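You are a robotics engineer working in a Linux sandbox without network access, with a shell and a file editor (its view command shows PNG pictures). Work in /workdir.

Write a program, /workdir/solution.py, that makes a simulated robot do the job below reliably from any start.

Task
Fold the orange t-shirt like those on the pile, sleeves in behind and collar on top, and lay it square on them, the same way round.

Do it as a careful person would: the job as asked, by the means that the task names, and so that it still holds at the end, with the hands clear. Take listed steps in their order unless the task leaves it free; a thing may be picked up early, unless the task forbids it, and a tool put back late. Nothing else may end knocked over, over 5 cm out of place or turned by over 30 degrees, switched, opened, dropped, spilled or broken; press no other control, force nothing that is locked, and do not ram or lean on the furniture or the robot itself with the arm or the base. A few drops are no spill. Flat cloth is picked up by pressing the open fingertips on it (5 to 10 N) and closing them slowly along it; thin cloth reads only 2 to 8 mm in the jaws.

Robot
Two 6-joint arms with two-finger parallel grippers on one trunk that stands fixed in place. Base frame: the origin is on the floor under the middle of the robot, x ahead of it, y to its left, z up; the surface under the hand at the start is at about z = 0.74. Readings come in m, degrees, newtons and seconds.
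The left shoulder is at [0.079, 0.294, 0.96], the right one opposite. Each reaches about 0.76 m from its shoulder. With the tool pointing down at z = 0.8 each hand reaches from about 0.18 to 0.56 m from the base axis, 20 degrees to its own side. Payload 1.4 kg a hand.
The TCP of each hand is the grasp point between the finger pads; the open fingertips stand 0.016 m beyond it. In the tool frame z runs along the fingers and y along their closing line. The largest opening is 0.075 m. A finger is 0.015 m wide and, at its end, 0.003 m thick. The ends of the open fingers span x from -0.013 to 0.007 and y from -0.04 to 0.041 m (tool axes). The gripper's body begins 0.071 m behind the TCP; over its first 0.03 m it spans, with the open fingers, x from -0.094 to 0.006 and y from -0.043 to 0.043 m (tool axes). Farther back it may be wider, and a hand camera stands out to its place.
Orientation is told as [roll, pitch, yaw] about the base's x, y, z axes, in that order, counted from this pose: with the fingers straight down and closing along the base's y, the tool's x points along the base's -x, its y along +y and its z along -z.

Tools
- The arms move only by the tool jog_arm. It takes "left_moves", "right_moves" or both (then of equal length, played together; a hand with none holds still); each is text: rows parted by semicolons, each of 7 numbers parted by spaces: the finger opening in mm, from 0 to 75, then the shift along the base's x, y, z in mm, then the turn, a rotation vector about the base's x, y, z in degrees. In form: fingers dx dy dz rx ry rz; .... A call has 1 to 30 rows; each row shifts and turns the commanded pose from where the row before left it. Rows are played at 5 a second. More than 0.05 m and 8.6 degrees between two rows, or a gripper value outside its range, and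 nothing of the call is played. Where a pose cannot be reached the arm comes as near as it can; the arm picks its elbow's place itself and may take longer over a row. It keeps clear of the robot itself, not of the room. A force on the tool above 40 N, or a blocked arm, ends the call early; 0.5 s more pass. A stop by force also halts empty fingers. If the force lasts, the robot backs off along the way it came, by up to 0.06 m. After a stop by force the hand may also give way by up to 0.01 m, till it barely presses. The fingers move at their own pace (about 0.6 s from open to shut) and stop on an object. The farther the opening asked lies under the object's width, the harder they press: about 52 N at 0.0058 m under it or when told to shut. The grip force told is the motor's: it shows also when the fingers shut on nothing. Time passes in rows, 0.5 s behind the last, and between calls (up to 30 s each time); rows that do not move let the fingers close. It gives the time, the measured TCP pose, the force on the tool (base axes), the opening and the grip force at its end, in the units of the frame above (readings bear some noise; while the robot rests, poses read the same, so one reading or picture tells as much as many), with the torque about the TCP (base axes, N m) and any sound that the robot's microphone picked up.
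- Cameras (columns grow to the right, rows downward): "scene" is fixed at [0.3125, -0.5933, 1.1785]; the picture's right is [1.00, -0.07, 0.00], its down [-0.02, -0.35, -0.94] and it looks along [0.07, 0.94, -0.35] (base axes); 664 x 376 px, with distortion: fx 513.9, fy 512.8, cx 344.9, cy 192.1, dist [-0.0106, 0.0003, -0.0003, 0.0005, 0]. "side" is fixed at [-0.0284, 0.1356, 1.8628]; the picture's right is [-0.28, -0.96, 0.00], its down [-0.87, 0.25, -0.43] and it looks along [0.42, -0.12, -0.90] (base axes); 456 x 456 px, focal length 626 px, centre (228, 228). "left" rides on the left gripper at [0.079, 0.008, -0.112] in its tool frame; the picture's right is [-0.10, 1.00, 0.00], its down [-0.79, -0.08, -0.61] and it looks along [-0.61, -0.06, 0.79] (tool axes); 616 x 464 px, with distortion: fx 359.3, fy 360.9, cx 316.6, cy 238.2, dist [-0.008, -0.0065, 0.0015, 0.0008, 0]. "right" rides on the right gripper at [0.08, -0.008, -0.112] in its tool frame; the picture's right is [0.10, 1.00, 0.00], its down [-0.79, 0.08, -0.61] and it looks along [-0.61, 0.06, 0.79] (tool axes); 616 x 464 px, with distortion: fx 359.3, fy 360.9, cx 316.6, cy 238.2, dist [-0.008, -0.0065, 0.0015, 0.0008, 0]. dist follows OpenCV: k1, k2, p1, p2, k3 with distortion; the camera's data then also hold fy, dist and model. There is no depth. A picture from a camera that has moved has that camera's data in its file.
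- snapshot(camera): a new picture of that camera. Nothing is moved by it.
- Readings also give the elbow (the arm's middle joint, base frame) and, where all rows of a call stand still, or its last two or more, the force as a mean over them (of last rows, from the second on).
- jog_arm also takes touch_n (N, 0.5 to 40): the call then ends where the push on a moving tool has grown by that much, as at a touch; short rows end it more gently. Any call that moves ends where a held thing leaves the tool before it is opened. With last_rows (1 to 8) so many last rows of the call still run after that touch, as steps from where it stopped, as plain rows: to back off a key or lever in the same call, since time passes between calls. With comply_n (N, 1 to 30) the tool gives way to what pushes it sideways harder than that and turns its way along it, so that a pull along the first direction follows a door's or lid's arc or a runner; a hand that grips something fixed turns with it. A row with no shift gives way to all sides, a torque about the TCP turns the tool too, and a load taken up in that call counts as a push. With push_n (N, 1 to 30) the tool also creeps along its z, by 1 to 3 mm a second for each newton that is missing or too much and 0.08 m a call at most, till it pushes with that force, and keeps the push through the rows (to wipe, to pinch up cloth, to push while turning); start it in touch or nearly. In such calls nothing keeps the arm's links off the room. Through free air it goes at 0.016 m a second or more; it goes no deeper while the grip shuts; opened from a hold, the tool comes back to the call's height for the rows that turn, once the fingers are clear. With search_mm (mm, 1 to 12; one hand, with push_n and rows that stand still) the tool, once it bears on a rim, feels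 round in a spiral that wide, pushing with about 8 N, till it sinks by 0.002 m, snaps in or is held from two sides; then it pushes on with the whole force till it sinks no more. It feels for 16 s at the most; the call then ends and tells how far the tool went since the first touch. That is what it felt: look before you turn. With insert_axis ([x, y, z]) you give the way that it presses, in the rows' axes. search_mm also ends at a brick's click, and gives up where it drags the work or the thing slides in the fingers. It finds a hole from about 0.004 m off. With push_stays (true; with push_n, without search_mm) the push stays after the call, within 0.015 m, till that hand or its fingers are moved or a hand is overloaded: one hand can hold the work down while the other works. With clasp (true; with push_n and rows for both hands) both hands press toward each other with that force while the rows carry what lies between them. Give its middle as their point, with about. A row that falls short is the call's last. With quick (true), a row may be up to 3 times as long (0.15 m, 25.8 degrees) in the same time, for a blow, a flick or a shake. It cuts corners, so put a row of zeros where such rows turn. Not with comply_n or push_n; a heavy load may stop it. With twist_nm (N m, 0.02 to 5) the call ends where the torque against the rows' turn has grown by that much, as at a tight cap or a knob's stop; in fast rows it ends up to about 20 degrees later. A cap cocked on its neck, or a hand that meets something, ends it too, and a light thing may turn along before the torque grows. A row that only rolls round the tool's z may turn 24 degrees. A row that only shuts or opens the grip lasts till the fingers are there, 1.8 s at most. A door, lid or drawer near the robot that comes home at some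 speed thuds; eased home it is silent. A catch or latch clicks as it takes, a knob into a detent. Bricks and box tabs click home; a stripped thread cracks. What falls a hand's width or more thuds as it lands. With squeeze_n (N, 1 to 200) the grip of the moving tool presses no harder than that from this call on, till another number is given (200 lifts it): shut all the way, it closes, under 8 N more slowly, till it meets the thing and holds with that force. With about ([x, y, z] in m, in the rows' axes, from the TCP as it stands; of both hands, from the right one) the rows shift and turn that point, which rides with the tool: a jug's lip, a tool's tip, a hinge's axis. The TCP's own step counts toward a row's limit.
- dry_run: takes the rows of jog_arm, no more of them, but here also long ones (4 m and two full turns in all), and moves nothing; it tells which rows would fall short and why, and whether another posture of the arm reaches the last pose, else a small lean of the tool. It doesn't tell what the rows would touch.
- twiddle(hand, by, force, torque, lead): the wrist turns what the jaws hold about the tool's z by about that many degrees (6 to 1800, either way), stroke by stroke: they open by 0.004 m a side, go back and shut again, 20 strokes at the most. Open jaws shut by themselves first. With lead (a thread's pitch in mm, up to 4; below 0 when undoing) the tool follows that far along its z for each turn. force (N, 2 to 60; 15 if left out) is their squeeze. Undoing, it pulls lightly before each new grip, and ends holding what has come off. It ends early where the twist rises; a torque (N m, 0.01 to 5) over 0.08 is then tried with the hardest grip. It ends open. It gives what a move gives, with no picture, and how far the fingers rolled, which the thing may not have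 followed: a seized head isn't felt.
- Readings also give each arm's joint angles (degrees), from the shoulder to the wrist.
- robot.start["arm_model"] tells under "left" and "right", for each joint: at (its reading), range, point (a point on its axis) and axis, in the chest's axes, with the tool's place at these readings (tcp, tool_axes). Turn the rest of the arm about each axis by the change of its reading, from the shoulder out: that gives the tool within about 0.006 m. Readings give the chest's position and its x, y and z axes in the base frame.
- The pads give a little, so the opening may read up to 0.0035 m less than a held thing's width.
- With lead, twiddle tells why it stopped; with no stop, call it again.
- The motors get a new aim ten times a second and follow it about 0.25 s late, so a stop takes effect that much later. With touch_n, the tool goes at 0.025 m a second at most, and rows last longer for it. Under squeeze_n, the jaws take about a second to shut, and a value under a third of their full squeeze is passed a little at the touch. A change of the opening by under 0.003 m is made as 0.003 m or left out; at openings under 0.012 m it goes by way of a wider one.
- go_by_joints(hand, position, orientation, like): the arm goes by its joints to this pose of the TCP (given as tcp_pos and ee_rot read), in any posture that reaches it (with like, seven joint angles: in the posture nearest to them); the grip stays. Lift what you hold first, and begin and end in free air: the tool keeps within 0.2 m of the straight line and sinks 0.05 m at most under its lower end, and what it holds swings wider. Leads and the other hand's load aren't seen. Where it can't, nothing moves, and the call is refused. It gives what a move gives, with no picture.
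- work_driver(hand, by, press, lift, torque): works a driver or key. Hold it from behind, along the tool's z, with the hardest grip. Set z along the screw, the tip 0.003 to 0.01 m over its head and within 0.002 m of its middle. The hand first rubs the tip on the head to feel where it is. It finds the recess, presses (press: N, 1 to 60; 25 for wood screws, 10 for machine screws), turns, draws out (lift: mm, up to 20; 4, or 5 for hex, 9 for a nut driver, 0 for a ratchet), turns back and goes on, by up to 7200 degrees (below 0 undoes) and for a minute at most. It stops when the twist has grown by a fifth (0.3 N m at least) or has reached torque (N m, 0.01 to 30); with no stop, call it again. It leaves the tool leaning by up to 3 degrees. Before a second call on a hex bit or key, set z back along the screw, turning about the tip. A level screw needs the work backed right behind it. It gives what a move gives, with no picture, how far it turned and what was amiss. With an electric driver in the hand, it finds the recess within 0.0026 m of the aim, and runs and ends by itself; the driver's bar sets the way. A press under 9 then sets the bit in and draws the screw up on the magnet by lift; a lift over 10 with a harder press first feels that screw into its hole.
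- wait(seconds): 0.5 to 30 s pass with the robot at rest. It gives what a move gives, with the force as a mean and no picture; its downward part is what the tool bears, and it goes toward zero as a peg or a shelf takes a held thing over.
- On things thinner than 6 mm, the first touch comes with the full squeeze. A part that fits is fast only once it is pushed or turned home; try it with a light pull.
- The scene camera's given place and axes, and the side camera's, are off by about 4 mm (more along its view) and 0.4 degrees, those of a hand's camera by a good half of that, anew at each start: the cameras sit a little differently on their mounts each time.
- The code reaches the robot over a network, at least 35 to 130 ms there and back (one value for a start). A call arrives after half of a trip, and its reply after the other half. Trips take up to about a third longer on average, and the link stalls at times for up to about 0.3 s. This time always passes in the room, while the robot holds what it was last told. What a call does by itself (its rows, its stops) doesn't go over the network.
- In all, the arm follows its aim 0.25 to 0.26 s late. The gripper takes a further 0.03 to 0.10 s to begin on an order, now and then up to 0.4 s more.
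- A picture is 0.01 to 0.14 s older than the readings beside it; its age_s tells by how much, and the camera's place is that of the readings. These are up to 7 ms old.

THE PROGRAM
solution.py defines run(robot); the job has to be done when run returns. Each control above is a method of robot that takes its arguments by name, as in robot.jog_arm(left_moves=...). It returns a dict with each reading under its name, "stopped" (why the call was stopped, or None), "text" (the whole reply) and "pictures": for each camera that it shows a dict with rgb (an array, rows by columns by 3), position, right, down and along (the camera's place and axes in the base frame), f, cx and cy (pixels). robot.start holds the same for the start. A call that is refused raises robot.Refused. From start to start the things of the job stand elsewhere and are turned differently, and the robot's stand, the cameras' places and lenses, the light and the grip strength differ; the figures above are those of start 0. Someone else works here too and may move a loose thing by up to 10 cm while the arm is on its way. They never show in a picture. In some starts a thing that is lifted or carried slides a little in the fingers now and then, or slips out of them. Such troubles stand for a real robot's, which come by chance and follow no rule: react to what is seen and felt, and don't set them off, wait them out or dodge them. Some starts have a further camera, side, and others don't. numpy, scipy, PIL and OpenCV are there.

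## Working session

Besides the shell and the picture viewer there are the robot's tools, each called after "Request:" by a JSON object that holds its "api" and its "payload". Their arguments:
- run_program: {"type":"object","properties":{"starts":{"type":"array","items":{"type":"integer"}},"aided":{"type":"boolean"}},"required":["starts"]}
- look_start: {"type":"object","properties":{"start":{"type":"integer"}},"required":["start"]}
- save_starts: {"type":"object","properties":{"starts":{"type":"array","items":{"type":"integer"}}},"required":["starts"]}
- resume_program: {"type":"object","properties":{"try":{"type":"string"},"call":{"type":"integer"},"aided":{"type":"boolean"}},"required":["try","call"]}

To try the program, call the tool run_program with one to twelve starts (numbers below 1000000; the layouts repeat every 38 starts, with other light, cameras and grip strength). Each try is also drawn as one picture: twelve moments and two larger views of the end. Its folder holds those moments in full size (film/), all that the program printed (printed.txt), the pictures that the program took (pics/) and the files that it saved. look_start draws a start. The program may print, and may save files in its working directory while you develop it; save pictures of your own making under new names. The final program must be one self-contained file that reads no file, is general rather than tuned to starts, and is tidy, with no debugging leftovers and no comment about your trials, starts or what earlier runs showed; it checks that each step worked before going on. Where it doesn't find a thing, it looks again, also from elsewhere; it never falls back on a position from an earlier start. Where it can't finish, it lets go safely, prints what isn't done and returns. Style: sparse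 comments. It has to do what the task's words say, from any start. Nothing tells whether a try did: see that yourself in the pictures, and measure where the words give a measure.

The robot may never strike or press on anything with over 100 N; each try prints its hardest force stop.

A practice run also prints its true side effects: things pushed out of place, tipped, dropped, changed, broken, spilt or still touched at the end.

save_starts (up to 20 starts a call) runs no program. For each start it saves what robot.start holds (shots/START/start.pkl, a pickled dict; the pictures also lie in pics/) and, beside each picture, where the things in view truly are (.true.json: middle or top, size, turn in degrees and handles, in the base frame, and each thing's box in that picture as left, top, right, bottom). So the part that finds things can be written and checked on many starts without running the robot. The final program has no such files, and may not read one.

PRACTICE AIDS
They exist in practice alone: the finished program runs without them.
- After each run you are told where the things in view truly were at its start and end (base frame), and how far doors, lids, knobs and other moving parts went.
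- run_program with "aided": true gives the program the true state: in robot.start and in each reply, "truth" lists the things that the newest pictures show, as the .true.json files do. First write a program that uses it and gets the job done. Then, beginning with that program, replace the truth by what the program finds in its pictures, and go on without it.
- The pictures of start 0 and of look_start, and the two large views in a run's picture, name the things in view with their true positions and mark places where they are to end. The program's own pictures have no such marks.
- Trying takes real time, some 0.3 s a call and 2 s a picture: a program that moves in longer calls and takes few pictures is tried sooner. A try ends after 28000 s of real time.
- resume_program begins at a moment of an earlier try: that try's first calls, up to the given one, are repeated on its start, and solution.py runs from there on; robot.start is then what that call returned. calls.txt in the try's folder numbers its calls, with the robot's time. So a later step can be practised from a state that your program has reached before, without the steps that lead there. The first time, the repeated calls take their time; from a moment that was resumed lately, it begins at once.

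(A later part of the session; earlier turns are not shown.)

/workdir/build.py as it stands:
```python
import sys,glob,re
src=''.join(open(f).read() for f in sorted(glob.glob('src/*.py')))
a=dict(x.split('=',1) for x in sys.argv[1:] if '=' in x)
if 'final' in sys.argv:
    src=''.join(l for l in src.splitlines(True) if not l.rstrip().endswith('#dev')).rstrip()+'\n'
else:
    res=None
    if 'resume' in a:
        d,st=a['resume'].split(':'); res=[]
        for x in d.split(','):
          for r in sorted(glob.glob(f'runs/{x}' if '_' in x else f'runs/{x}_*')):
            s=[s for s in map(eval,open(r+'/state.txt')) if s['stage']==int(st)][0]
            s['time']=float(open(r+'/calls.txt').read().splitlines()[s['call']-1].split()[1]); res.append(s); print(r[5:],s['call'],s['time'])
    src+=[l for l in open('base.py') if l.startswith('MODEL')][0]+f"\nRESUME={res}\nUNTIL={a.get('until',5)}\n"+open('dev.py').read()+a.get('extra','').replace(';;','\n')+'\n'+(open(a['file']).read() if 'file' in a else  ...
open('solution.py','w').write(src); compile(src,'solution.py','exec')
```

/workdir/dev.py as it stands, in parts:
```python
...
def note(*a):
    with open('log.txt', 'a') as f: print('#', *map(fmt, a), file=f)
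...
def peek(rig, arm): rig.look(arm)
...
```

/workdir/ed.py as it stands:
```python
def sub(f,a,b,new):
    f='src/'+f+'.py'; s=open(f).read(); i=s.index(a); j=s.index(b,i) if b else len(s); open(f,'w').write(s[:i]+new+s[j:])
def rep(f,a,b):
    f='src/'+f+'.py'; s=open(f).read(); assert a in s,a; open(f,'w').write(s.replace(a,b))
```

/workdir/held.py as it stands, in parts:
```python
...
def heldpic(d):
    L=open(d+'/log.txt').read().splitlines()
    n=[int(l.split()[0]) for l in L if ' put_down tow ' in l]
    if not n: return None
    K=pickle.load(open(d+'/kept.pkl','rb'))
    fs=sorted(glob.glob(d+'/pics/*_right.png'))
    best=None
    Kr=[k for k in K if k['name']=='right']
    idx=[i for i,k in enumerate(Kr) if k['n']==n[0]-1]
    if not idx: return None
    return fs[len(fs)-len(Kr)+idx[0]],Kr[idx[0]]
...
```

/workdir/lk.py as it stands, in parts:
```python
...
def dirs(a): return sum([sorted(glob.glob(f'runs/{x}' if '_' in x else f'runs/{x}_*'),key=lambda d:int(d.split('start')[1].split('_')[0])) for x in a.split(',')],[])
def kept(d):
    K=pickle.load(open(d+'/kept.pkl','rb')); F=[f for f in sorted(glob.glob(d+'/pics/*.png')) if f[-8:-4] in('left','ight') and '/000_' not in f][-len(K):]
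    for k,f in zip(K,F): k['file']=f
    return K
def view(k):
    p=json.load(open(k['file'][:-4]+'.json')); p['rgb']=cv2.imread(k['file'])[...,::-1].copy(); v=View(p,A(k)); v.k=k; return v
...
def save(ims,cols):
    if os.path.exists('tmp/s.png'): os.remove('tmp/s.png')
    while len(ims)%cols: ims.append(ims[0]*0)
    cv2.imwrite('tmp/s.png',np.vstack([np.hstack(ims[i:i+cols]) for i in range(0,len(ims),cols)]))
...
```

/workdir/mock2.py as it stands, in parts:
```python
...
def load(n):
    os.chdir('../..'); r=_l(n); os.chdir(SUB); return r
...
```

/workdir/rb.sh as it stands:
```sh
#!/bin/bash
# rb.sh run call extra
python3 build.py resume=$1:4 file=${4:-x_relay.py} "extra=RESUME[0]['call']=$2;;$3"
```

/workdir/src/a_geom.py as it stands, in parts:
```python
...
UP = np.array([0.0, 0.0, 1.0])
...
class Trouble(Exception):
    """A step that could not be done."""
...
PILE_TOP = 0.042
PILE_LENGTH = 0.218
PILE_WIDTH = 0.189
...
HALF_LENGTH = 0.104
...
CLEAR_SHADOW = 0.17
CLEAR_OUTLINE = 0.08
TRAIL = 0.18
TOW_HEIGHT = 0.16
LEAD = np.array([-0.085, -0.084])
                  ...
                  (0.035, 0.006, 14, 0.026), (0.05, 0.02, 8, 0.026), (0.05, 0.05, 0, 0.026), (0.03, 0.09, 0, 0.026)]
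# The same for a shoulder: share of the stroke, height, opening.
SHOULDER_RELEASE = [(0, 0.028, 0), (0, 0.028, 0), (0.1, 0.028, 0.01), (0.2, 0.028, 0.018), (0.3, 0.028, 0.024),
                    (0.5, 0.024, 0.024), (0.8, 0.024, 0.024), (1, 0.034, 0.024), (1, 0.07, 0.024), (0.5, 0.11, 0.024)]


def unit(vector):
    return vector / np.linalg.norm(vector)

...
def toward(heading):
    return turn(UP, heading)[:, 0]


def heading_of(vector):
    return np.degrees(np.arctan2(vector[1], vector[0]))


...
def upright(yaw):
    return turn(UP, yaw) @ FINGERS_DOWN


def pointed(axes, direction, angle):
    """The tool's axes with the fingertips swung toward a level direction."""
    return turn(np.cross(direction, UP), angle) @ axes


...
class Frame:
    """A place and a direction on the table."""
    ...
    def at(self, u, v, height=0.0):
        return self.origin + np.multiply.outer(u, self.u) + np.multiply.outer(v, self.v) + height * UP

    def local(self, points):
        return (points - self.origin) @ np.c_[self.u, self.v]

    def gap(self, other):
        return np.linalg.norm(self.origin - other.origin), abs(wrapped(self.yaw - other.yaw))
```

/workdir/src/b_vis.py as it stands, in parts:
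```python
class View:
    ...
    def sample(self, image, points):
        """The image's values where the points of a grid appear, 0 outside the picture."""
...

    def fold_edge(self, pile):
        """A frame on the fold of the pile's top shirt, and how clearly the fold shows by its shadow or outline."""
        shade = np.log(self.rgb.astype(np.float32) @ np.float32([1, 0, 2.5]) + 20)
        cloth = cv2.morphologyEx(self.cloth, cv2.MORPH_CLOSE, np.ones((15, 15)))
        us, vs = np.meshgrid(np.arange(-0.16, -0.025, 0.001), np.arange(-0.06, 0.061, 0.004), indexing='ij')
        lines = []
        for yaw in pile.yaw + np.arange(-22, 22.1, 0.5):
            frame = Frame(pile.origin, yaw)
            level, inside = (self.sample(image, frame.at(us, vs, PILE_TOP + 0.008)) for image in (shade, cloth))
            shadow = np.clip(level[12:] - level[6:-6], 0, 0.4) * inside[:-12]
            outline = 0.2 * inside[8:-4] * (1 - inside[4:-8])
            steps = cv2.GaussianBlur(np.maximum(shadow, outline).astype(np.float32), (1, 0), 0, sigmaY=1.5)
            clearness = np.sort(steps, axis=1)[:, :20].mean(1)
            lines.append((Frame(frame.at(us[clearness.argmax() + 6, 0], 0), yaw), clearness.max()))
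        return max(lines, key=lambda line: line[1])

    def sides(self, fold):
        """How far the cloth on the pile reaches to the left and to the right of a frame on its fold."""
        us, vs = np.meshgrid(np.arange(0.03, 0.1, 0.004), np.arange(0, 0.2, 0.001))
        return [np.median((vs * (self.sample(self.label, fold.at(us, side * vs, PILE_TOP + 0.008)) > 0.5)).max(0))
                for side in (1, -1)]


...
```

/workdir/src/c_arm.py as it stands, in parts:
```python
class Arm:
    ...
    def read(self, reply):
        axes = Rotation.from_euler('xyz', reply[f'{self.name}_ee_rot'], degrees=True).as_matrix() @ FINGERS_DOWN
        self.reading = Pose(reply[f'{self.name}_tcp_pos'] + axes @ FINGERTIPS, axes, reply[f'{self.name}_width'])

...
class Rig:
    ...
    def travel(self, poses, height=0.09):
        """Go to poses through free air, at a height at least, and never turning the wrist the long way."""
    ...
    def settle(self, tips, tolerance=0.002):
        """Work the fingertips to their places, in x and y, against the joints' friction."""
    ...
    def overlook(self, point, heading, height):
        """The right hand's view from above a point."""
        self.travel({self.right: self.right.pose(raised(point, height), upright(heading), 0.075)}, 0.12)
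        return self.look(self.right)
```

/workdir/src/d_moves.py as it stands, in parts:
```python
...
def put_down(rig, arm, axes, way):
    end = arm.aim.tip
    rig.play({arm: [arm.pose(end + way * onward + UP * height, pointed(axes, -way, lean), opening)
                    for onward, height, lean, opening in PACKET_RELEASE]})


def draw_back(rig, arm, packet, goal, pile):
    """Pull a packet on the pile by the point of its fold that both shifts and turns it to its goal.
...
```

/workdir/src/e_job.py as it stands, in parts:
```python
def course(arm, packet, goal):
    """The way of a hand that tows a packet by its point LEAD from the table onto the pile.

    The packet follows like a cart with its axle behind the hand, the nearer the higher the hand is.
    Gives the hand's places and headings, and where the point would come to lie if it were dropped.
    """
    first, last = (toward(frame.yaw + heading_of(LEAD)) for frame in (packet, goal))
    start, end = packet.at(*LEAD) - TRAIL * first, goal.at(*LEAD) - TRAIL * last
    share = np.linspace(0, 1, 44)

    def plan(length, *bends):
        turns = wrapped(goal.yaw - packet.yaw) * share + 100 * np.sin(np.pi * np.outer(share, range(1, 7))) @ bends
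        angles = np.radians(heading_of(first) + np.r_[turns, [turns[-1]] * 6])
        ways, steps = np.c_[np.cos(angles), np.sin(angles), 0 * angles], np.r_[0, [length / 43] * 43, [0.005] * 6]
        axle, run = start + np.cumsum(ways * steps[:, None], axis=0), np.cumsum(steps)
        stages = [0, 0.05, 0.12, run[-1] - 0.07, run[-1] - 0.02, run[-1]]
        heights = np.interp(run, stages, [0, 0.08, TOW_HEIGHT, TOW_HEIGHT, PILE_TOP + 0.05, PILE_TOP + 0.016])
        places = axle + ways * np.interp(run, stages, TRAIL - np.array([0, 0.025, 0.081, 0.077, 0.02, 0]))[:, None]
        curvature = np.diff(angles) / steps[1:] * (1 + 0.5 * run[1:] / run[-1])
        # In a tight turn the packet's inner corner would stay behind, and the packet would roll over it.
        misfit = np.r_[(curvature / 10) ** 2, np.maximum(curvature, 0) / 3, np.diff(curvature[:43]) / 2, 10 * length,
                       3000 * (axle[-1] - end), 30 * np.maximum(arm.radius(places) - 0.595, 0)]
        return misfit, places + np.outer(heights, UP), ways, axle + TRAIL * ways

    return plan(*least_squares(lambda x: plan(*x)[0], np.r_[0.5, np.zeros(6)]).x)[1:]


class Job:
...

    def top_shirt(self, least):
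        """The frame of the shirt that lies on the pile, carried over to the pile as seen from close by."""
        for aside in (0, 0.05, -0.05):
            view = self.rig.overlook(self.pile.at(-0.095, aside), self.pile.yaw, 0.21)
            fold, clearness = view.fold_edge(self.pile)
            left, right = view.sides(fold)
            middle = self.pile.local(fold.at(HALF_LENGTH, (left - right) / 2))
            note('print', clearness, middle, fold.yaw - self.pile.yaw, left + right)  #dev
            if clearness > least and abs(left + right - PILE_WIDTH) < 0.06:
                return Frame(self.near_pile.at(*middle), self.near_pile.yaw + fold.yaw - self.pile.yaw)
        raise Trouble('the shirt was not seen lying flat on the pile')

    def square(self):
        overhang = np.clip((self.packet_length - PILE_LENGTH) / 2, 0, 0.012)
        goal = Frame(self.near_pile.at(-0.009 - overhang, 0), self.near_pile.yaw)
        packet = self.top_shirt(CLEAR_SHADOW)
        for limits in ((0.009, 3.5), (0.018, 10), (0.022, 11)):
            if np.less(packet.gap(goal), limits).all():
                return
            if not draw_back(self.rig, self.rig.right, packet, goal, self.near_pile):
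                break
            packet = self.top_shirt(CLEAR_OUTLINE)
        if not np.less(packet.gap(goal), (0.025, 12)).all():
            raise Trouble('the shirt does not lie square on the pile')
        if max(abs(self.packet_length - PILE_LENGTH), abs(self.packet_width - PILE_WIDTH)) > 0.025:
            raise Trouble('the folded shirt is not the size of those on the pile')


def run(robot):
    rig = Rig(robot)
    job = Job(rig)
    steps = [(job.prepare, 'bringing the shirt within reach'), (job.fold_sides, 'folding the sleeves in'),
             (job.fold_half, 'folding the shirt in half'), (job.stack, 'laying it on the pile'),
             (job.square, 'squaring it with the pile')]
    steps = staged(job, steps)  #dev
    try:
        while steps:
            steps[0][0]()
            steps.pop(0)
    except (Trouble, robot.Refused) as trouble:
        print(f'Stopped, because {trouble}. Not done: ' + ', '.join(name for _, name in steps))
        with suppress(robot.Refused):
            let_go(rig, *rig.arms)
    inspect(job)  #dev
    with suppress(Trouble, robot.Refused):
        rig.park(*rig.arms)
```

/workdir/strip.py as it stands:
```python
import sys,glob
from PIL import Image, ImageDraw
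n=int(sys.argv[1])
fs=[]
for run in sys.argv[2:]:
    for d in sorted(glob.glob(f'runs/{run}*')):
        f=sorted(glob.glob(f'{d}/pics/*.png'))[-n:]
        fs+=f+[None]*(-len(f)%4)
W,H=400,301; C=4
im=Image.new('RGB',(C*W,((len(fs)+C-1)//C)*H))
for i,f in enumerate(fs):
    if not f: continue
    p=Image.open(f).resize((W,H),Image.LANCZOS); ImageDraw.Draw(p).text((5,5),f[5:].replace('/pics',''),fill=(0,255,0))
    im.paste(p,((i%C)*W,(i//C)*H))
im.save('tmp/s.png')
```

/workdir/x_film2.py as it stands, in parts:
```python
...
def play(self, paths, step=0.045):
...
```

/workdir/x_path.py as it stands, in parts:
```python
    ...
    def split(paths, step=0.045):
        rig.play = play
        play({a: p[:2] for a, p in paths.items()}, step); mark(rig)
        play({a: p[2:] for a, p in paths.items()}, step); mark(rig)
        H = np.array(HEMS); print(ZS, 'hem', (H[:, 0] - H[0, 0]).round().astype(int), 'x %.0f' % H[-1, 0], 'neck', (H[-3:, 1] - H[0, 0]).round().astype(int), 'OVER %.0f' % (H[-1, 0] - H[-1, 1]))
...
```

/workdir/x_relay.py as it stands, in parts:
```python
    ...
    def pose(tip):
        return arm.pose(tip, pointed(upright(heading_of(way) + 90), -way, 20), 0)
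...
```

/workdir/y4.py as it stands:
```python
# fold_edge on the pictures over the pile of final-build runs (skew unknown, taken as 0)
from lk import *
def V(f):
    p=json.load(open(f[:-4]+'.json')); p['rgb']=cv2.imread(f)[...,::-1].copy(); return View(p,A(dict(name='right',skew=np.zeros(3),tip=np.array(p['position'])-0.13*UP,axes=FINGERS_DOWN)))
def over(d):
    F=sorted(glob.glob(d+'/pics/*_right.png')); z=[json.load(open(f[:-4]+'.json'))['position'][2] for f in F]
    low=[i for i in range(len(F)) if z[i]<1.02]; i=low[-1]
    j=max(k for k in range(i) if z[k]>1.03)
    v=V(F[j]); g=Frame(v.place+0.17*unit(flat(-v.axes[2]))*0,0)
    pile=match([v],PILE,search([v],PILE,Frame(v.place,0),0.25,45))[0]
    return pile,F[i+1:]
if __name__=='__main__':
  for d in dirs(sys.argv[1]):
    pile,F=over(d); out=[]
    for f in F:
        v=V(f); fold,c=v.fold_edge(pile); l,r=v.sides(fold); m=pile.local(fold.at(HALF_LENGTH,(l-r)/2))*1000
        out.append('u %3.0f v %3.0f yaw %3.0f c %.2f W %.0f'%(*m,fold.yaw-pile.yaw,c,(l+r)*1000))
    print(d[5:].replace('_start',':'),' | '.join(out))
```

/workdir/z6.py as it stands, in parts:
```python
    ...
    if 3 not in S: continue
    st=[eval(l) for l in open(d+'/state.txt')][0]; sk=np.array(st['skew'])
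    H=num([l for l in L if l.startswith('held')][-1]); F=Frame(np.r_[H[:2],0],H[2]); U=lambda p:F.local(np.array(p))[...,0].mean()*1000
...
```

```bash
cd /workdir && cat > half.py <<'E'
import sys,glob,json
import numpy as np
from PIL import Image, ImageDraw
def pics(d):
    F=sorted(glob.glob(d+'/pics/*.png')); F=[f for f in F if f[-8:-4] in('left','ight')]
    P=[json.load(open(f[:-4]+'.json'))['position'] for f in F]
    hs=[i for i in range(len(F)-3) if F[i].endswith('right.png') and F[i+1].endswith('left.png') and int(F[i+1].split('/')[-1][:3])==int(F[i].split('/')[-1][:3])+1 and P[i][2]<0.9 and P[i+1][2]<0.9]
    i=hs[-1]; return F[i:i+4]
if __name__=='__main__':
    fs=[f for r in sys.argv[1:] for d in sorted(glob.glob(f'runs/{r}*')) for f in pics(d)]
    W,H=400,301; C=4
    im=Image.new('RGB',(C*W,((len(fs)+C-1)//C)*H))
    for i,f in enumerate(fs):
        p=Image.open(f).resize((W,H),Image.LANCZOS); ImageDraw.Draw(p).text((5,5),f[5:].replace('/pics',''),fill=(0,255,0))
        im.paste(p,((i%C)*W,(i//C)*H))
    im.save('tmp/s.png')
E
python3 half.py 096_start26624 096_start26637 097_start28507 096_start22807; python3 z7.py 096; python3 z7.py 092
```

```text
096:13311  over [11.] x0 edge [231. 226.] hem neck held [ 11. 424. 414.] | hem meas hand z neck fold [  5.  -7.  37.  34.  51. 200.] | hem neck fold [-10. -21. 186. 180.]
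096:22807  over [14.] x0 edge [226. 225.] hem neck held [ 16. 428. 420.] | hem meas hand z neck fold [ 22.   1.  38.  34.  48. 205.] | hem neck fold [ 11.  -3. 195. 194.]
096:22808  over [19.] x0 edge [225. 171.] hem neck held [ 15. 432. 420.] | hem meas hand z neck fold [ 17.   6.  37.  34.  38. 202.] | hem neck fold [ 15.  -4. 201. 200.]
096:22812  over [22.] x0 edge [228. 228.] hem neck held [ 15. 432. 422.] | hem meas hand z neck fold [ 25.  10.  35.  36.  56. 212.] | hem neck fold [ 24.   2. 212. 202.]
096:22814  over [33.] x0 edge [226. 190.] hem neck held [ 13. 431. 420.] | hem meas hand z neck fold [ 18.   7.  39.  36.  58. 200.] | hem neck fold [ 17. -16. 197. 195.]
096:22817  over [35.] x0 edge [225. 176.] hem neck held [ 17. 424. 418.] | hem meas hand z neck fold [ 35.   8.  39.  34.  58. 209.] | hem neck fold [ 32.  -3. 209. 203.]
096:26613  over [14.] x0 edge [234. 223.] hem neck held [ 14. 427. 422.] | hem meas hand z neck fold [ 19.   4.  37.  37.  47. 212.] | hem neck fold [ 15.   2. 207. 203.]
096:26624  over [-35.] x0 edge [235. 228.] hem neck held [ 10. 428. 419.] | hem meas hand z neck fold [ 11.  -5.  38.  36.  67. 183.] | hem neck fold [ -1.  34. 170. 170.]
096:26629  over [29.] x0 edge [241. 238.] hem neck held [ 14. 420. 406.] | hem meas hand z neck fold [ 23.   6.  38.  35.  58. 200.] | hem neck fold [ 20.  -8. 200. 190.]
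096:26630  over [21.] x0 edge [234. 226.] hem neck held [  9. 422. 416.] | hem meas hand z neck fold [ 13.  -2.  38.  37.  61. 202.] | hem neck fold [ 12.  -9. 202. 188.]
096:26633  over [32.] x0 edge [236. 174.] hem neck held [ 15. 429. 417.] | hem meas hand z neck fold [ 29.  13.  38.  34.  54. 207.] | hem neck fold [ 27.  -5. 207. 192.]
096:26637  over [-49.] x0 edge [289. 272.] hem neck held [ 13. 421. 401.] | hem meas hand z neck fold [  5.  -7.  41.  36.  76. 172.] | hem neck fold [-13.  36. 155. 153.]
[ 12. 236. 215.  13. 427. 416.  18.   3.  38.  35.  56. 200.  13.   0. 195. 189.]
[25. 17. 29.  2.  4.  6.  9.  6.  1.  1.  9. 11. 13. 17. 16. 14.]
[100. -73. -67.  44.  27.  47.  70.  75. -45. -29. -60.  88.  80. -88.  92.  87.]
092:17101  over [42.] x0 edge [252. 230.] hem neck held [ 14. 415. 412.] | hem meas hand z neck fold [ 25.   7.  43.  36.  60. 200.] | hem neck fold [ 23. -19. 201. 182.]
092:17109  over [26.] x0 edge [242. 223.] hem neck held [ 17. 424. 411.] | hem meas hand z neck fold [ 24.  -3.  47.  36.  73. 203.] | hem neck fold [ 16.  -9. 196. 193.]
092:19013  over [6.] x0 edge [248. 221.] hem neck held [ 16. 425. 420.] | hem meas hand z neck fold [ 23.   5.  48.  36.  68. 217.] | hem neck fold [ 16.  10. 212. 205.]
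092:19015  over [20.] x0 edge [223. 176.] hem neck held [ 13. 426. 416.] | hem meas hand z neck fold [ 25.  12.  43.  35.  64. 214.] | hem neck fold [ 23.   2. 214. 200.]
092:20906  over [15.] x0 edge [233. 225.] hem neck held [  8. 426. 414.] | hem meas hand z neck fold [ 14.   1.  43.  35.  60. 203.] | hem neck fold [  6.  -9. 192. 185.]
092:20919  over [13.] x0 edge [228. 172.] hem neck held [ 12. 429. 413.] | hem meas hand z neck fold [ 10.  -3.  44.  36.  61. 197.] | hem neck fold [  1. -13. 191. 184.]
092:20937  over [14.] x0 edge [285. 276.] hem neck held [ 16. 435. 412.] | hem meas hand z neck fold [ 11.   8.  47.  35.  65. 201.] | hem neck fold [  8.  -5. 201. 193.]
092:22807  over [14.] x0 edge [224. 225.] hem neck held [ 17. 430. 420.] | hem meas hand z neck fold [ 23.   3.  44.  35.  66. 206.] | hem neck fold [ 17.   2. 206. 203.]
092:22808  over [24.] x0 edge [227. 171.] hem neck held [ 17. 436. 424.] | hem meas hand z neck fold [ 28.  13.  46.  36.  63. 213.] | hem neck fold [ 27.   3. 214. 207.]
092:22814  over [19.] x0 edge [234. 190.] hem neck held [ 17. 429. 415.] | hem meas hand z neck fold [ 18.   3.  43.  35.  58. 205.] | hem neck fold [ 10.  -9. 197. 195.]
092:22820  over [30.] x0 edge [228. 170.] hem neck held [ 14. 428. 420.] | hem meas hand z neck fold [ 20.  10.  43.  34.  58. 198.] | hem neck fold [ 18. -12. 197. 191.]
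092:22821  over [11.] x0 edge [228. 177.] hem neck held [ 17. 421. 416.] | hem meas hand z neck fold [ 21.   1.  44.  35.  52. 208.] | hem neck fold [ 14.   4. 203. 198.]
[ 19. 238. 205.  15. 427. 416.  20.   5.  45.  35.  62. 205.  15.  -5. 202. 195.]
[ 9. 17. 32.  3.  5.  4.  5.  5.  2.  1.  5.  6.  7.  8.  8.  8.]
[100.   0.  -6.  -1. -38. -15.  42.  32. -45.  17.  -4. -40.  52. -67. -12. -43.]
```

View /workdir/tmp/s.png

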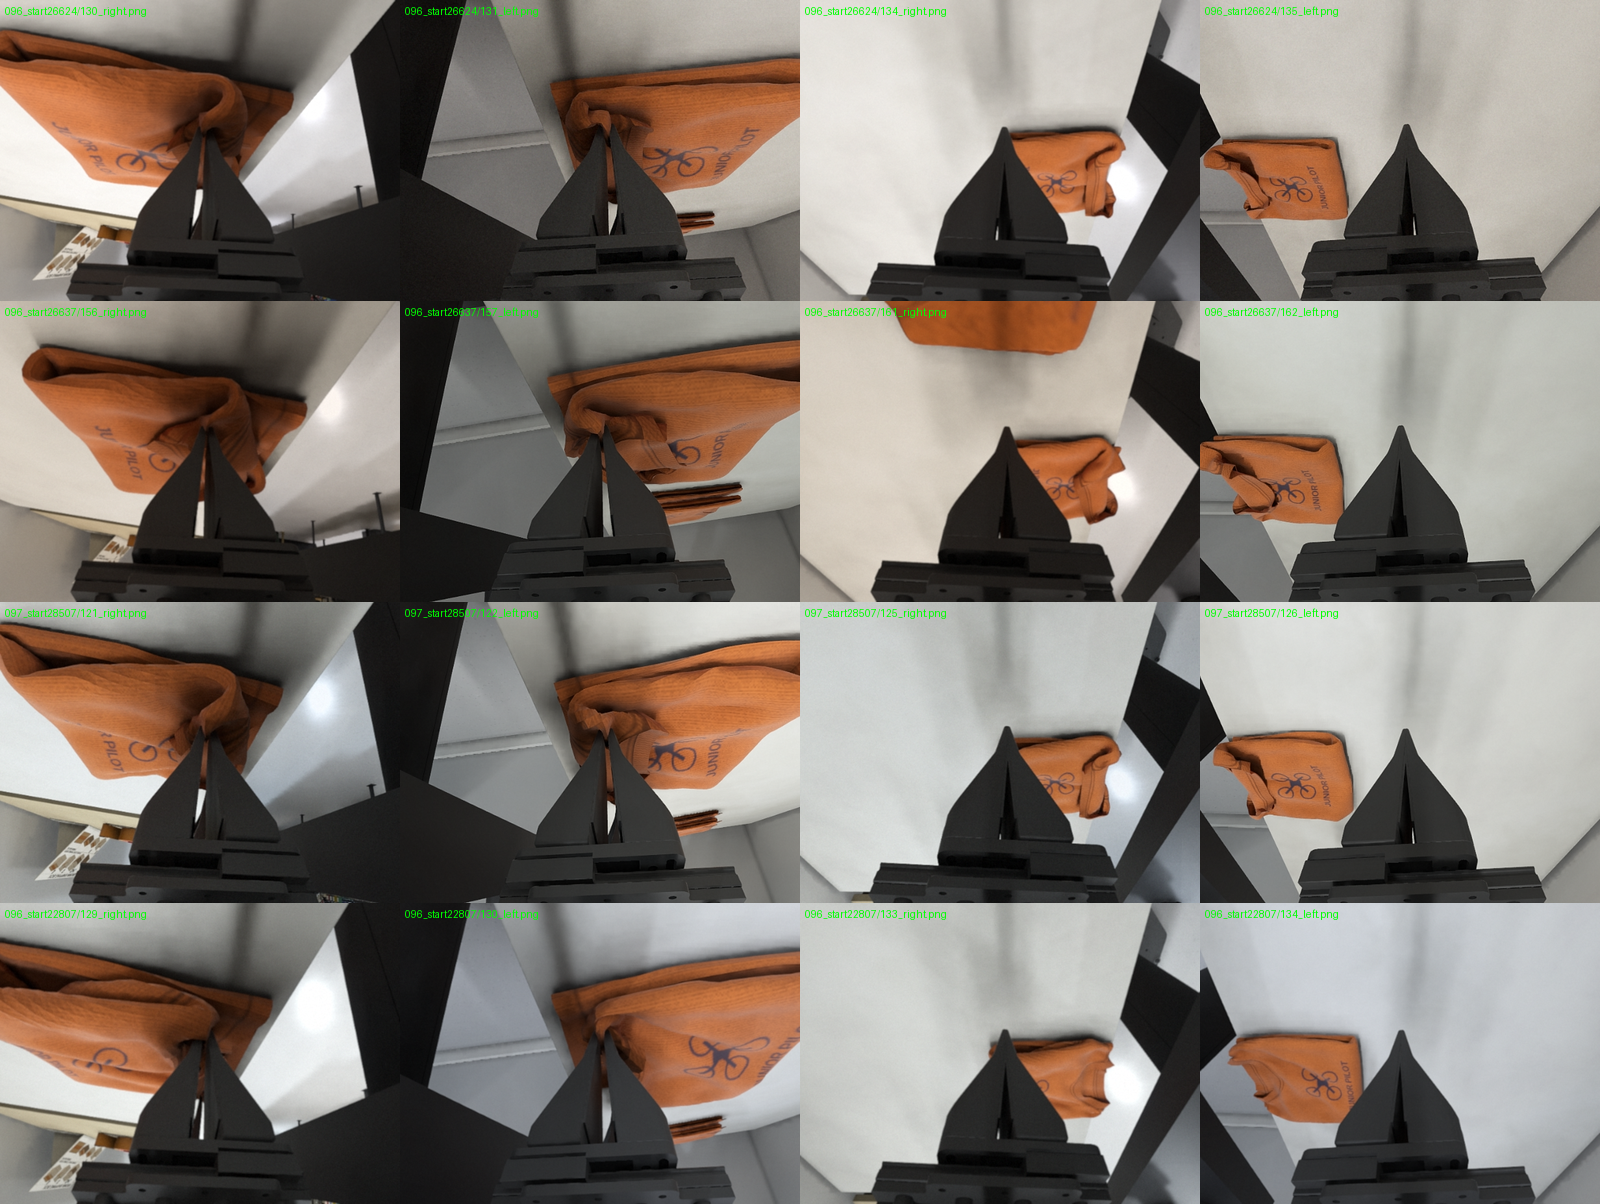

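```bash
cd /workdir && cat > half2.py <<'E'
from half import *
ds=[d for r in sys.argv[1:] for d in sorted(glob.glob(f'runs/{r}*'))]
W,H,C=230,200,6
im=Image.new('RGB',(C*W,((len(ds)+C-1)//C)*H))
for i,d in enumerate(ds):
    p=Image.open(pics(d)[3]).crop((0,150,276,390)).resize((W,H),Image.LANCZOS); ImageDraw.Draw(p).text((5,5),d[5:],fill=(0,120,0))
    im.paste(p,((i%C)*W,(i//C)*H))
im.save('tmp/s.png')
E
python3 half2.py 094 095 097; diff final_094.py final_095.py
```

```text
59c59
< # The shoulders come down late, since a layer that is dragged over another takes it along.
---
> # On their way to the hem the shoulders come down late, or they would drag the lower half along.
60a61
> SHOULDER_END = {'right': 0.031, 'left': 0.039}
951c952
<             end = strip.at(0.037 + held[:, 0].mean() - u, v + arm.side * 0.004)
---
>             end = strip.at(SHOULDER_END[arm.name] + held[:, 0].mean() - u, v + arm.side * 0.004)
```

View /workdir/tmp/s.png

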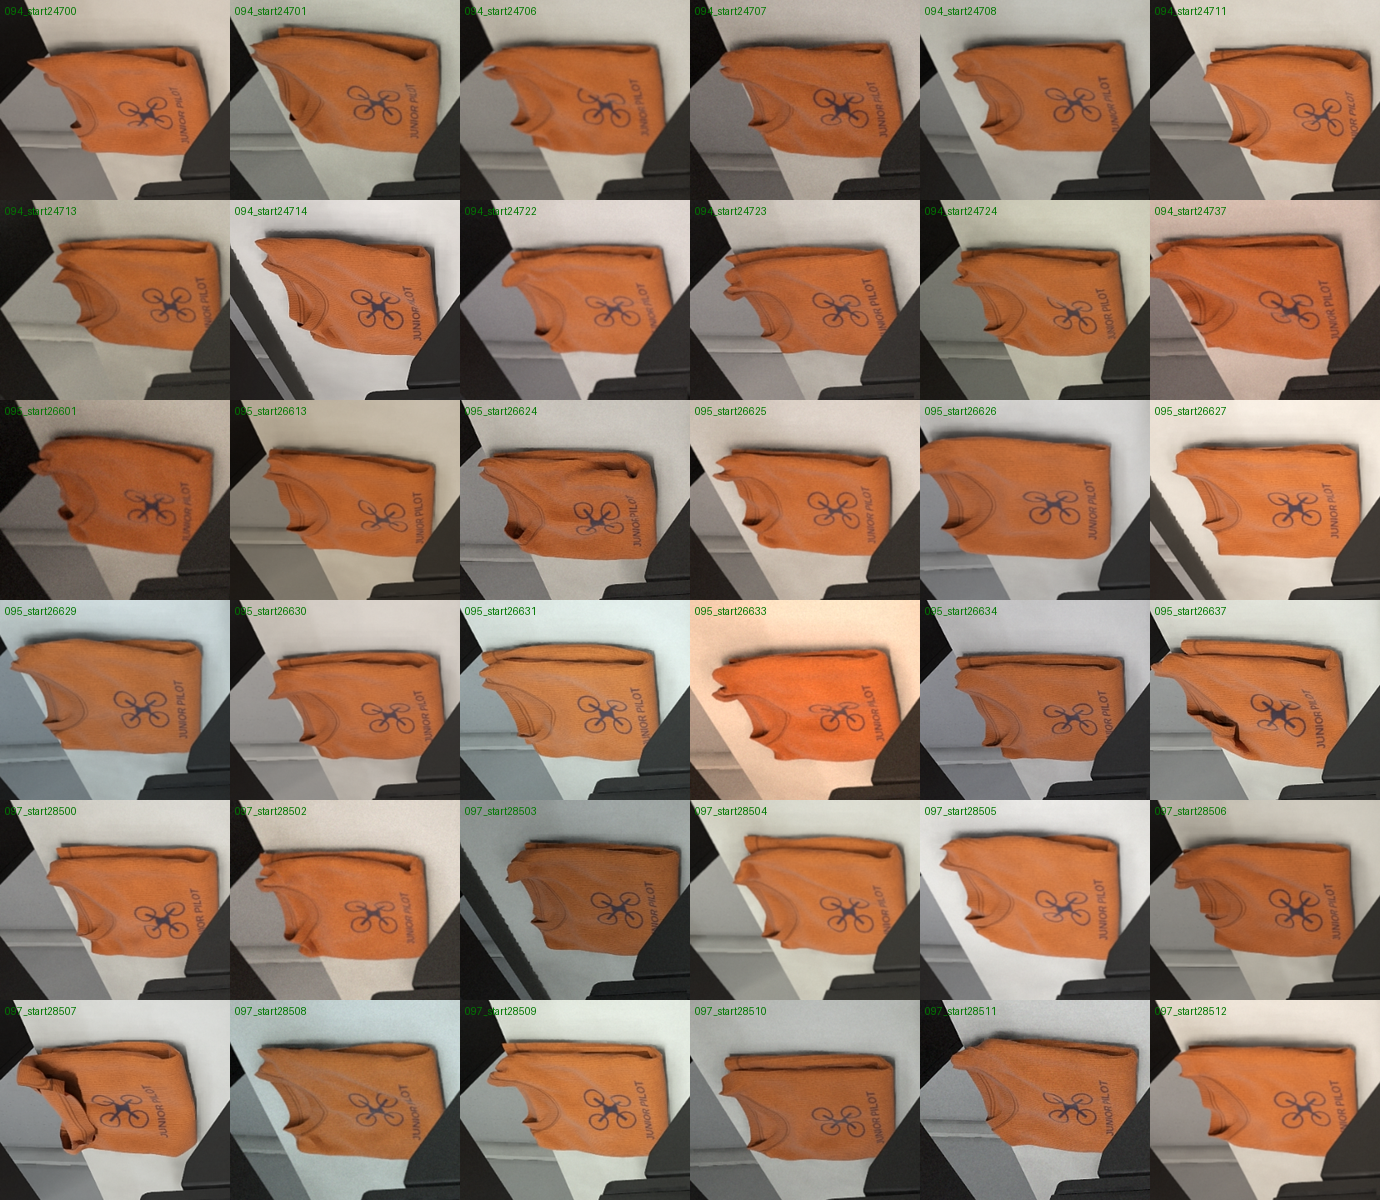

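```bash
cd /workdir && cat > crease.py <<'E'
from y4 import *
from multiprocessing import Pool
def edge(self, base, depths, half, spread, height):
    shade = np.log(self.rgb.astype(np.float32) @ np.float32([1, 0, 2.5]) + 20)
    cloth = cv2.morphologyEx(self.cloth, cv2.MORPH_CLOSE, np.ones((15, 15)))
    us, vs = np.meshgrid(np.arange(*depths, 0.001), np.linspace(-half, half, 31), indexing='ij')
    lines = []
    for yaw in base.yaw + np.arange(-spread, spread+.1, 1):
        frame = Frame(base.origin, yaw)
        level, inside = (self.sample(image, frame.at(us, vs, height)) for image in (shade, cloth))
        shadow = np.clip(level[12:] - level[6:-6], 0, 0.4) * inside[:-12]
        steps = cv2.GaussianBlur(shadow.astype(np.float32), (1, 0), 0, sigmaY=1.5)
        clearness = np.sort(steps, axis=1)[:, :20].mean(1)
        lines.append((Frame(frame.at(us[clearness.argmax() + 6, 0], 0), yaw), clearness.max()))
    return max(lines, key=lambda line: line[1])
def one(d):
    try:
        if os.path.exists(d+'/kept.pkl'):
            K=kept(d); L=open(d+'/state.txt').read().splitlines(); S={s['stage']:s for s in map(eval,L)}
            st=S[max(S)]['job']['pile']; pile=Frame(np.array(st[1]),st[2])
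            Vs=[view(k) for k in K if k['n']>S[4]['call'] and k['tip'][2]>0.93 and k['name']=='right']
        else:
            pile,F=over(d); Vs=[V(f) for f in F]
        out=[]
        for v in Vs:
            fold,c=v.fold_edge(pile); l,r=v.sides(fold); p=Frame(fold.at(HALF_LENGTH,(l-r)/2),fold.yaw)
            e,c=edge(v,Frame(p.at(0.045,-0.03),p.yaw-55),(-0.04,0.04),0.04,22,PILE_TOP+0.016)
            out.append((round(float(c),3),(p.local(e.origin)*1000).round().astype(int).tolist(),int(e.yaw-p.yaw)))
        return d,out
    except Exception as e: return d,[]
if __name__=='__main__':
    R=Pool(4).map(one,dirs(sys.argv[1]))
    R=[r for r in R if r[1]]; R.sort(key=lambda r:-r[1][-1][0]); print(len(R))
    for d,o in R[:14]: print(d[5:],o)
    print(np.percentile([o[-1][0] for d,o in R],[10,50,90]))
E
ls runs | cut -c1-3 | sort | uniq -c | tail -22 | tr '\n' ' '; nproc; time python3 crease.py 080,082,083,084,092,094,095,096,097,099,100
```

```text
      1 079      12 080      12 081      12 082      12 083      12 084       1 085       1 086       1 087       1 088       1 089       1 090       1 091      12 092       1 093      12 094      12 095      12 096      12 097       1 098       1 099       1 100 2
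110
097_start28508 [(0.284, [27, -9], -50), (0.34, [34, -13], -58)]
099_start22814 [(0.288, [28, -10], -49), (0.332, [23, -4], -50), (0.268, [25, -3], -53)]
092_start22814 [(0.296, [26, -10], -47), (0.327, [23, -4], -49), (0.266, [26, -7], -50)]
080_start17107 [(0.016, [24, -16], -34), (0.029, [18, -11], -35), (0.067, [25, -17], -33)]
082_start19015 [(0.057, [48, -44], -77), (0.06, [48, -45], -77), (0.062, [48, -44], -77)]
092_start19013 [(0.023, [59, -39], -33), (0.044, [25, -15], -36), (0.055, [37, -25], -33)]
092_start17109 [(0.022, [25, -10], -45), (0.028, [18, -13], -33), (0.054, [18, -13], -33)]
082_start17109 [(0.02, [52, -53], -74), (0.035, [19, -12], -35), (0.051, [31, -21], -33)]
096_start26630 [(0.018, [58, -38], -33), (0.039, [33, -7], -63), (0.05, [32, -5], -62)]
080_start17101 [(0.03, [29, -18], -35), (0.047, [27, -18], -33), (0.049, [46, -34], -74)]
080_start17127 [(0.017, [19, -12], -35), (0.02, [31, -6], -61), (0.048, [26, -17], -33)]
095_start26624 [(0.022, [61, -43], -39), (0.048, [38, -2], -77)]
082_start19032 [(0.025, [54, -36], -33), (0.039, [16, -11], -33), (0.047, [17, -10], -35)]
096_start22814 [(0.025, [61, -47], -47), (0.042, [18, -13], -33), (0.047, [19, -11], -37)]
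[0.0239 0.034  0.048 ]
real	0m21.376s
user	0m39.663s
sys	0m2.174s
```

```bash
cd /workdir && cat ed.py; python3 - <<'E'
from ed import *
rep('b_vis','''    def fold_edge(self, pile):
        """A frame on the fold of the pile's top shirt, and how clearly the fold shows by its shadow or outline."""
        shade = np.log(self.rgb.astype(np.float32) @ np.float32([1, 0, 2.5]) + 20)
        cloth = cv2.morphologyEx(self.cloth, cv2.MORPH_CLOSE, np.ones((15, 15)))
        us, vs = np.meshgrid(np.arange(-0.16, -0.025, 0.001), np.arange(-0.06, 0.061, 0.004), indexing='ij')
        lines = []
        for yaw in pile.yaw + np.arange(-22, 22.1, 0.5):
            frame = Frame(pile.origin, yaw)
''','''    def fold_edge(self, near, span, length):
        """The clearest edge of cloth on the pile that runs across a frame, within a span of its u.

        Gives a frame on the edge, and how clearly it shows by its shadow or outline.
        """
        shade = np.log(self.rgb.astype(np.float32) @ np.float32([1, 0, 2.5]) + 20)
        cloth = cv2.morphologyEx(self.cloth, cv2.MORPH_CLOSE, np.ones((15, 15)))
        us, vs = np.meshgrid(np.arange(*span, 0.001), np.linspace(-length / 2, length / 2, 31), indexing='ij')
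        lines = []
        for yaw in near.yaw + np.arange(-22, 22.1, 0.5):
            frame = Frame(near.origin, yaw)
''')
E
sed -i 's/v.fold_edge(pile)/v.fold_edge(pile,(-0.16,-0.025),0.12)/' y4.py crease.py
python3 - <<'E'
s=open('/workdir/crease.py').read()
s=s.replace("e,c=edge(v,Frame(p.at(0.045,-0.03),p.yaw-55),(-0.04,0.04),0.04,22,PILE_TOP+0.016)","e,c=v.fold_edge(Frame(p.at(0.045,-0.025),p.yaw-50),(-0.04,0.04),0.08)")
open('/workdir/crease.py','w').write(s)
E
python3 crease.py 080,082,083,084,092,094,095,096,097,099,100
```

```text
def sub(f,a,b,new):
    f='src/'+f+'.py'; s=open(f).read(); i=s.index(a); j=s.index(b,i) if b else len(s); open(f,'w').write(s[:i]+new+s[j:])
def rep(f,a,b):
    f='src/'+f+'.py'; s=open(f).read(); assert a in s,a; open(f,'w').write(s.replace(a,b))
110
097_start28508 [(0.286, [32, -10], -50), (0.343, [39, -15], -58)]
099_start22814 [(0.295, [33, -12], -48), (0.314, [28, -5], -49), (0.31, [29, -3], -53)]
092_start22814 [(0.307, [31, -10], -47), (0.287, [28, -5], -49), (0.273, [30, -7], -50)]
080_start17107 [(0.017, [27, -16], -28), (0.057, [15, -9], -28), (0.079, [28, -16], -28)]
092_start19013 [(0.026, [71, -39], -28), (0.043, [32, -17], -33), (0.071, [45, -25], -28)]
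092_start17109 [(0.022, [30, -11], -42), (0.052, [19, -10], -30), (0.063, [22, -13], -28)]
080_start17127 [(0.019, [19, -11], -28), (0.035, [15, -9], -28), (0.062, [33, -18], -29)]
082_start17109 [(0.018, [55, -55], -72), (0.045, [16, -7], -31), (0.054, [29, -16], -29)]
096_start22814 [(0.027, [68, -37], -28), (0.053, [20, -12], -28), (0.054, [19, -10], -31)]
080_start17109 [(0.023, [38, -19], -41), (0.049, [26, -15], -28), (0.053, [31, -17], -28)]
096_start26633 [(0.015, [69, -39], -28), (0.046, [19, -11], -27), (0.051, [27, -16], -27)]
096_start26630 [(0.019, [71, -40], -30), (0.05, [19, -11], -28), (0.05, [35, -6], -62)]
083_start20913 [(0.031, [69, -38], -28), (0.049, [17, -6], -34)]
084_start22807 [(0.014, [34, -19], -28), (0.049, [33, -18], -28)]
[0.0289 0.0385 0.0501]
```

```bash
cd /workdir && python3 - <<'E'
from ed import *
rep('a_geom','CLEAR_OUTLINE = 0.08\n','CLEAR_OUTLINE = 0.08\nCLEAR_FLAP = 0.15\n')
rep('a_geom','''# The same for a shoulder''','''# The same for a shoulder''')
rep('a_geom','''(1, 0.07, 0.024), (0.5, 0.11, 0.024)]
''','''(1, 0.07, 0.024), (0.5, 0.11, 0.024)]
# The way of fingertips that get under a flap on the pile and turn it back: onward, height, lean.
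FLAP_SWEEP = [(-0.02, 0.05, 35), (-0.02, 0.02, 35), (0.012, 0.02, 35), (0.04, 0.045, 35), (0.07, 0.055, 25),
              (0.11, 0.045, 10), (0.15, 0.035, 0), (0.15, 0.08, 0)]
''')
rep('d_moves','''def course(arm, packet, goal):''','''def turn_back(rig, arm, flap):
    """Sweep a shoulder that has flopped onto the chest back to the right."""
    start, way = flap.at(0, 0.035), toward(flap.yaw - 35)
    axes = upright(heading_of(way) + 90)
    path = [arm.pose(start + way * onward + UP * (PILE_TOP + height), pointed(axes, way, lean), 0)
            for onward, height, lean in FLAP_SWEEP]
    rig.travel({arm: path[0]}, 0.12)
    rig.settle({arm: path[0].tip})
    rig.play({arm: path[1:2]}, 0.01)  #dev
    peek(rig, arm)  #dev
    rig.play({arm: path[1:5]}, 0.01)  #dev
    peek(rig, arm)  #dev
    path = path[4:]  #dev
    rig.play({arm: path[1:]}, 0.01)


def course(arm, packet, goal):''')
sub('e_job','    def top_shirt(self, least):','def run(robot):','''    def top_shirt(self, least):
        """Frames on the shirt that lies on the pile and, if a shoulder has flopped over, on the edge of that flap.

        They are carried over to the pile as seen from close by.
        """
        def carried(frame):
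            return Frame(self.near_pile.at(*self.pile.local(frame.origin)),
                         self.near_pile.yaw + frame.yaw - self.pile.yaw)

        for aside in (0, 0.05, -0.05):
            view = self.rig.overlook(self.pile.at(-0.095, aside), self.pile.yaw, 0.21)
            fold, clearness = view.fold_edge(self.pile, (-0.16, -0.025), 0.12)
            left, right = view.sides(fold)
            packet = Frame(fold.at(HALF_LENGTH, (left - right) / 2), fold.yaw)
            note('print', clearness, self.pile.local(packet.origin), fold.yaw - self.pile.yaw, left + right)  #dev
            if clearness > least and abs(left + right - PILE_WIDTH) < 0.06:
                flap, clearness = view.fold_edge(Frame(packet.at(0.045, -0.025), packet.yaw - 50), (-0.04, 0.04), 0.08)
                note('flap', clearness, packet.local(flap.origin), flap.yaw - packet.yaw)  #dev
                return carried(packet), carried(flap) if clearness > CLEAR_FLAP else None
        raise Trouble('the shirt was not seen lying flat on the pile')

    def square(self):
        rig, arm = self.rig, self.rig.right
        overhang = np.clip((self.packet_length - PILE_LENGTH) / 2, 0, 0.012)
        goal = Frame(self.near_pile.at(-0.009 - overhang, 0), self.near_pile.yaw)
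        packet, flap = self.top_shirt(CLEAR_SHADOW)
        for _ in range(2):
            if flap:
                turn_back(rig, arm, flap)
                packet, flap = self.top_shirt(CLEAR_SHADOW)
        for limits in ((0.009, 3.5), (0.018, 10), (0.022, 11)):
            if np.less(packet.gap(goal), limits).all() or not draw_back(rig, arm, packet, goal, self.near_pile):
                break
            packet, flap = self.top_shirt(CLEAR_OUTLINE)
        if not np.less(packet.gap(goal), (0.025, 12)).all():
            raise Trouble('the shirt does not lie square on the pile')
        if flap:
            raise Trouble('a shoulder lies turned over on the chest')


''')
E
cat > x_sweep.py <<'E'
RESUME[0]['stage'] = 3
def stack(self):
    rig, arm, pile = self.rig, self.rig.right, self.near_pile
    arm.command = arm.reading._replace(opening=0)
    way = toward(pile.yaw - 3.3 + heading_of(LEAD))
    put_down(rig, arm, upright(heading_of(way) + 90), way)
Job.stack = stack
def inspect(job): pass
E
./rb.sh 092_start22814 155 "" x_sweep.py
```

```text
092_start22814 157 240.1
Traceback (most recent call last):
  File "<stdin>", line 10, in <module>
  File "/workdir/ed.py", line 4, in rep
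    f='src/'+f+'.py'; s=open(f).read(); assert a in s,a; open(f,'w').write(s.replace(a,b))
                                               ^^^^^^
AssertionError: def course(arm, packet, goal):
```

Request:
{"api": "resume_program", "payload": {"try": "092_start22814", "call": 155, "aided": true}}

```text
start 22814: the program ran to its end; ended at 243 s after 3 calls; force stops 0; side effects: none; picture: runs/101_start22814/film.png
truly, at the start (base frame, m): orange t-shirt middle [0.456, -0.115, 0.742], its own corners (two of the hem, then the upper outer ends) [[0.226, -0.283, 0.742], [0.223, 0.05, 0.742], [0.569, 0.138, 0.743], [0.573, -0.366, 0.743]], the middle of its top edge [0.659, -0.114, 0.742], 100% lying open; folded orange t-shirt middle [0.435, -0.554, 0.771], turned -66.0 degrees; folded orange t-shirt middle [0.442, -0.547, 0.75], turned -69.0 degrees
truly, at the end (base frame, m): orange t-shirt middle [0.473, -0.556, 0.793], its own corners (two of the hem, then the upper outer ends) [[0.567, -0.524, 0.776], [0.572, -0.553, 0.784], [0.485, -0.505, 0.791], [0.51, -0.586, 0.795]], the middle of its top edge [0.577, -0.539, 0.781], 25% lying open; folded orange t-shirt middle [0.435, -0.554, 0.771], turned -66.0 degrees; folded orange t-shirt middle [0.442, -0.547, 0.75], turned -69.0 degrees
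ERR TypeError("View.fold_edge() missing 2 required positional arguments: 'span' and 'length'")
```

```bash
cd /workdir; cat runs/101*/printed.txt; cut -c1-170 runs/101*/log.txt | head -40; python3 strip.py 8 101
```

```text
ERR TypeError("View.fold_edge() missing 2 required positional arguments: 'span' and 'length'")
156 240.1 put_down stack r [0.399 -0.677 0.897] err [  0  -8 -15] [ -6 -14 -24] F [ 1 -1 -1] w 0.0256
# STAGE 4 call 156 {}
157 242.7 travel overlook r [0.348 -0.591 0.950] err [ -2 -10 -16] [ 0  0 22] F [ 4 -4  0] w 0.075
# Traceback (most recent call last):
  File "solution.py", line 1184, in run
    try: main(Counted(robot))
         ~~~~^^^^^^^^^^^^^^^^
  File "solution.py", line 1096, in run
    steps[0][0]()
    ~~~~~~~~~~~^^
  File "solution.py", line 1157, in g
    f()
    ~^^
  File "solution.py", line 1074, in square
    packet = self.top_shirt(CLEAR_SHADOW)
  File "solution.py", line 1063, in top_shirt
    fold, clearness = view.fold_edge(self.pile)
                      ~~~~~~~~~~~~~~^^^^^^^^^^^
TypeError: View.fold_edge() missing 2 required positional arguments: 'span' and 'length'
```

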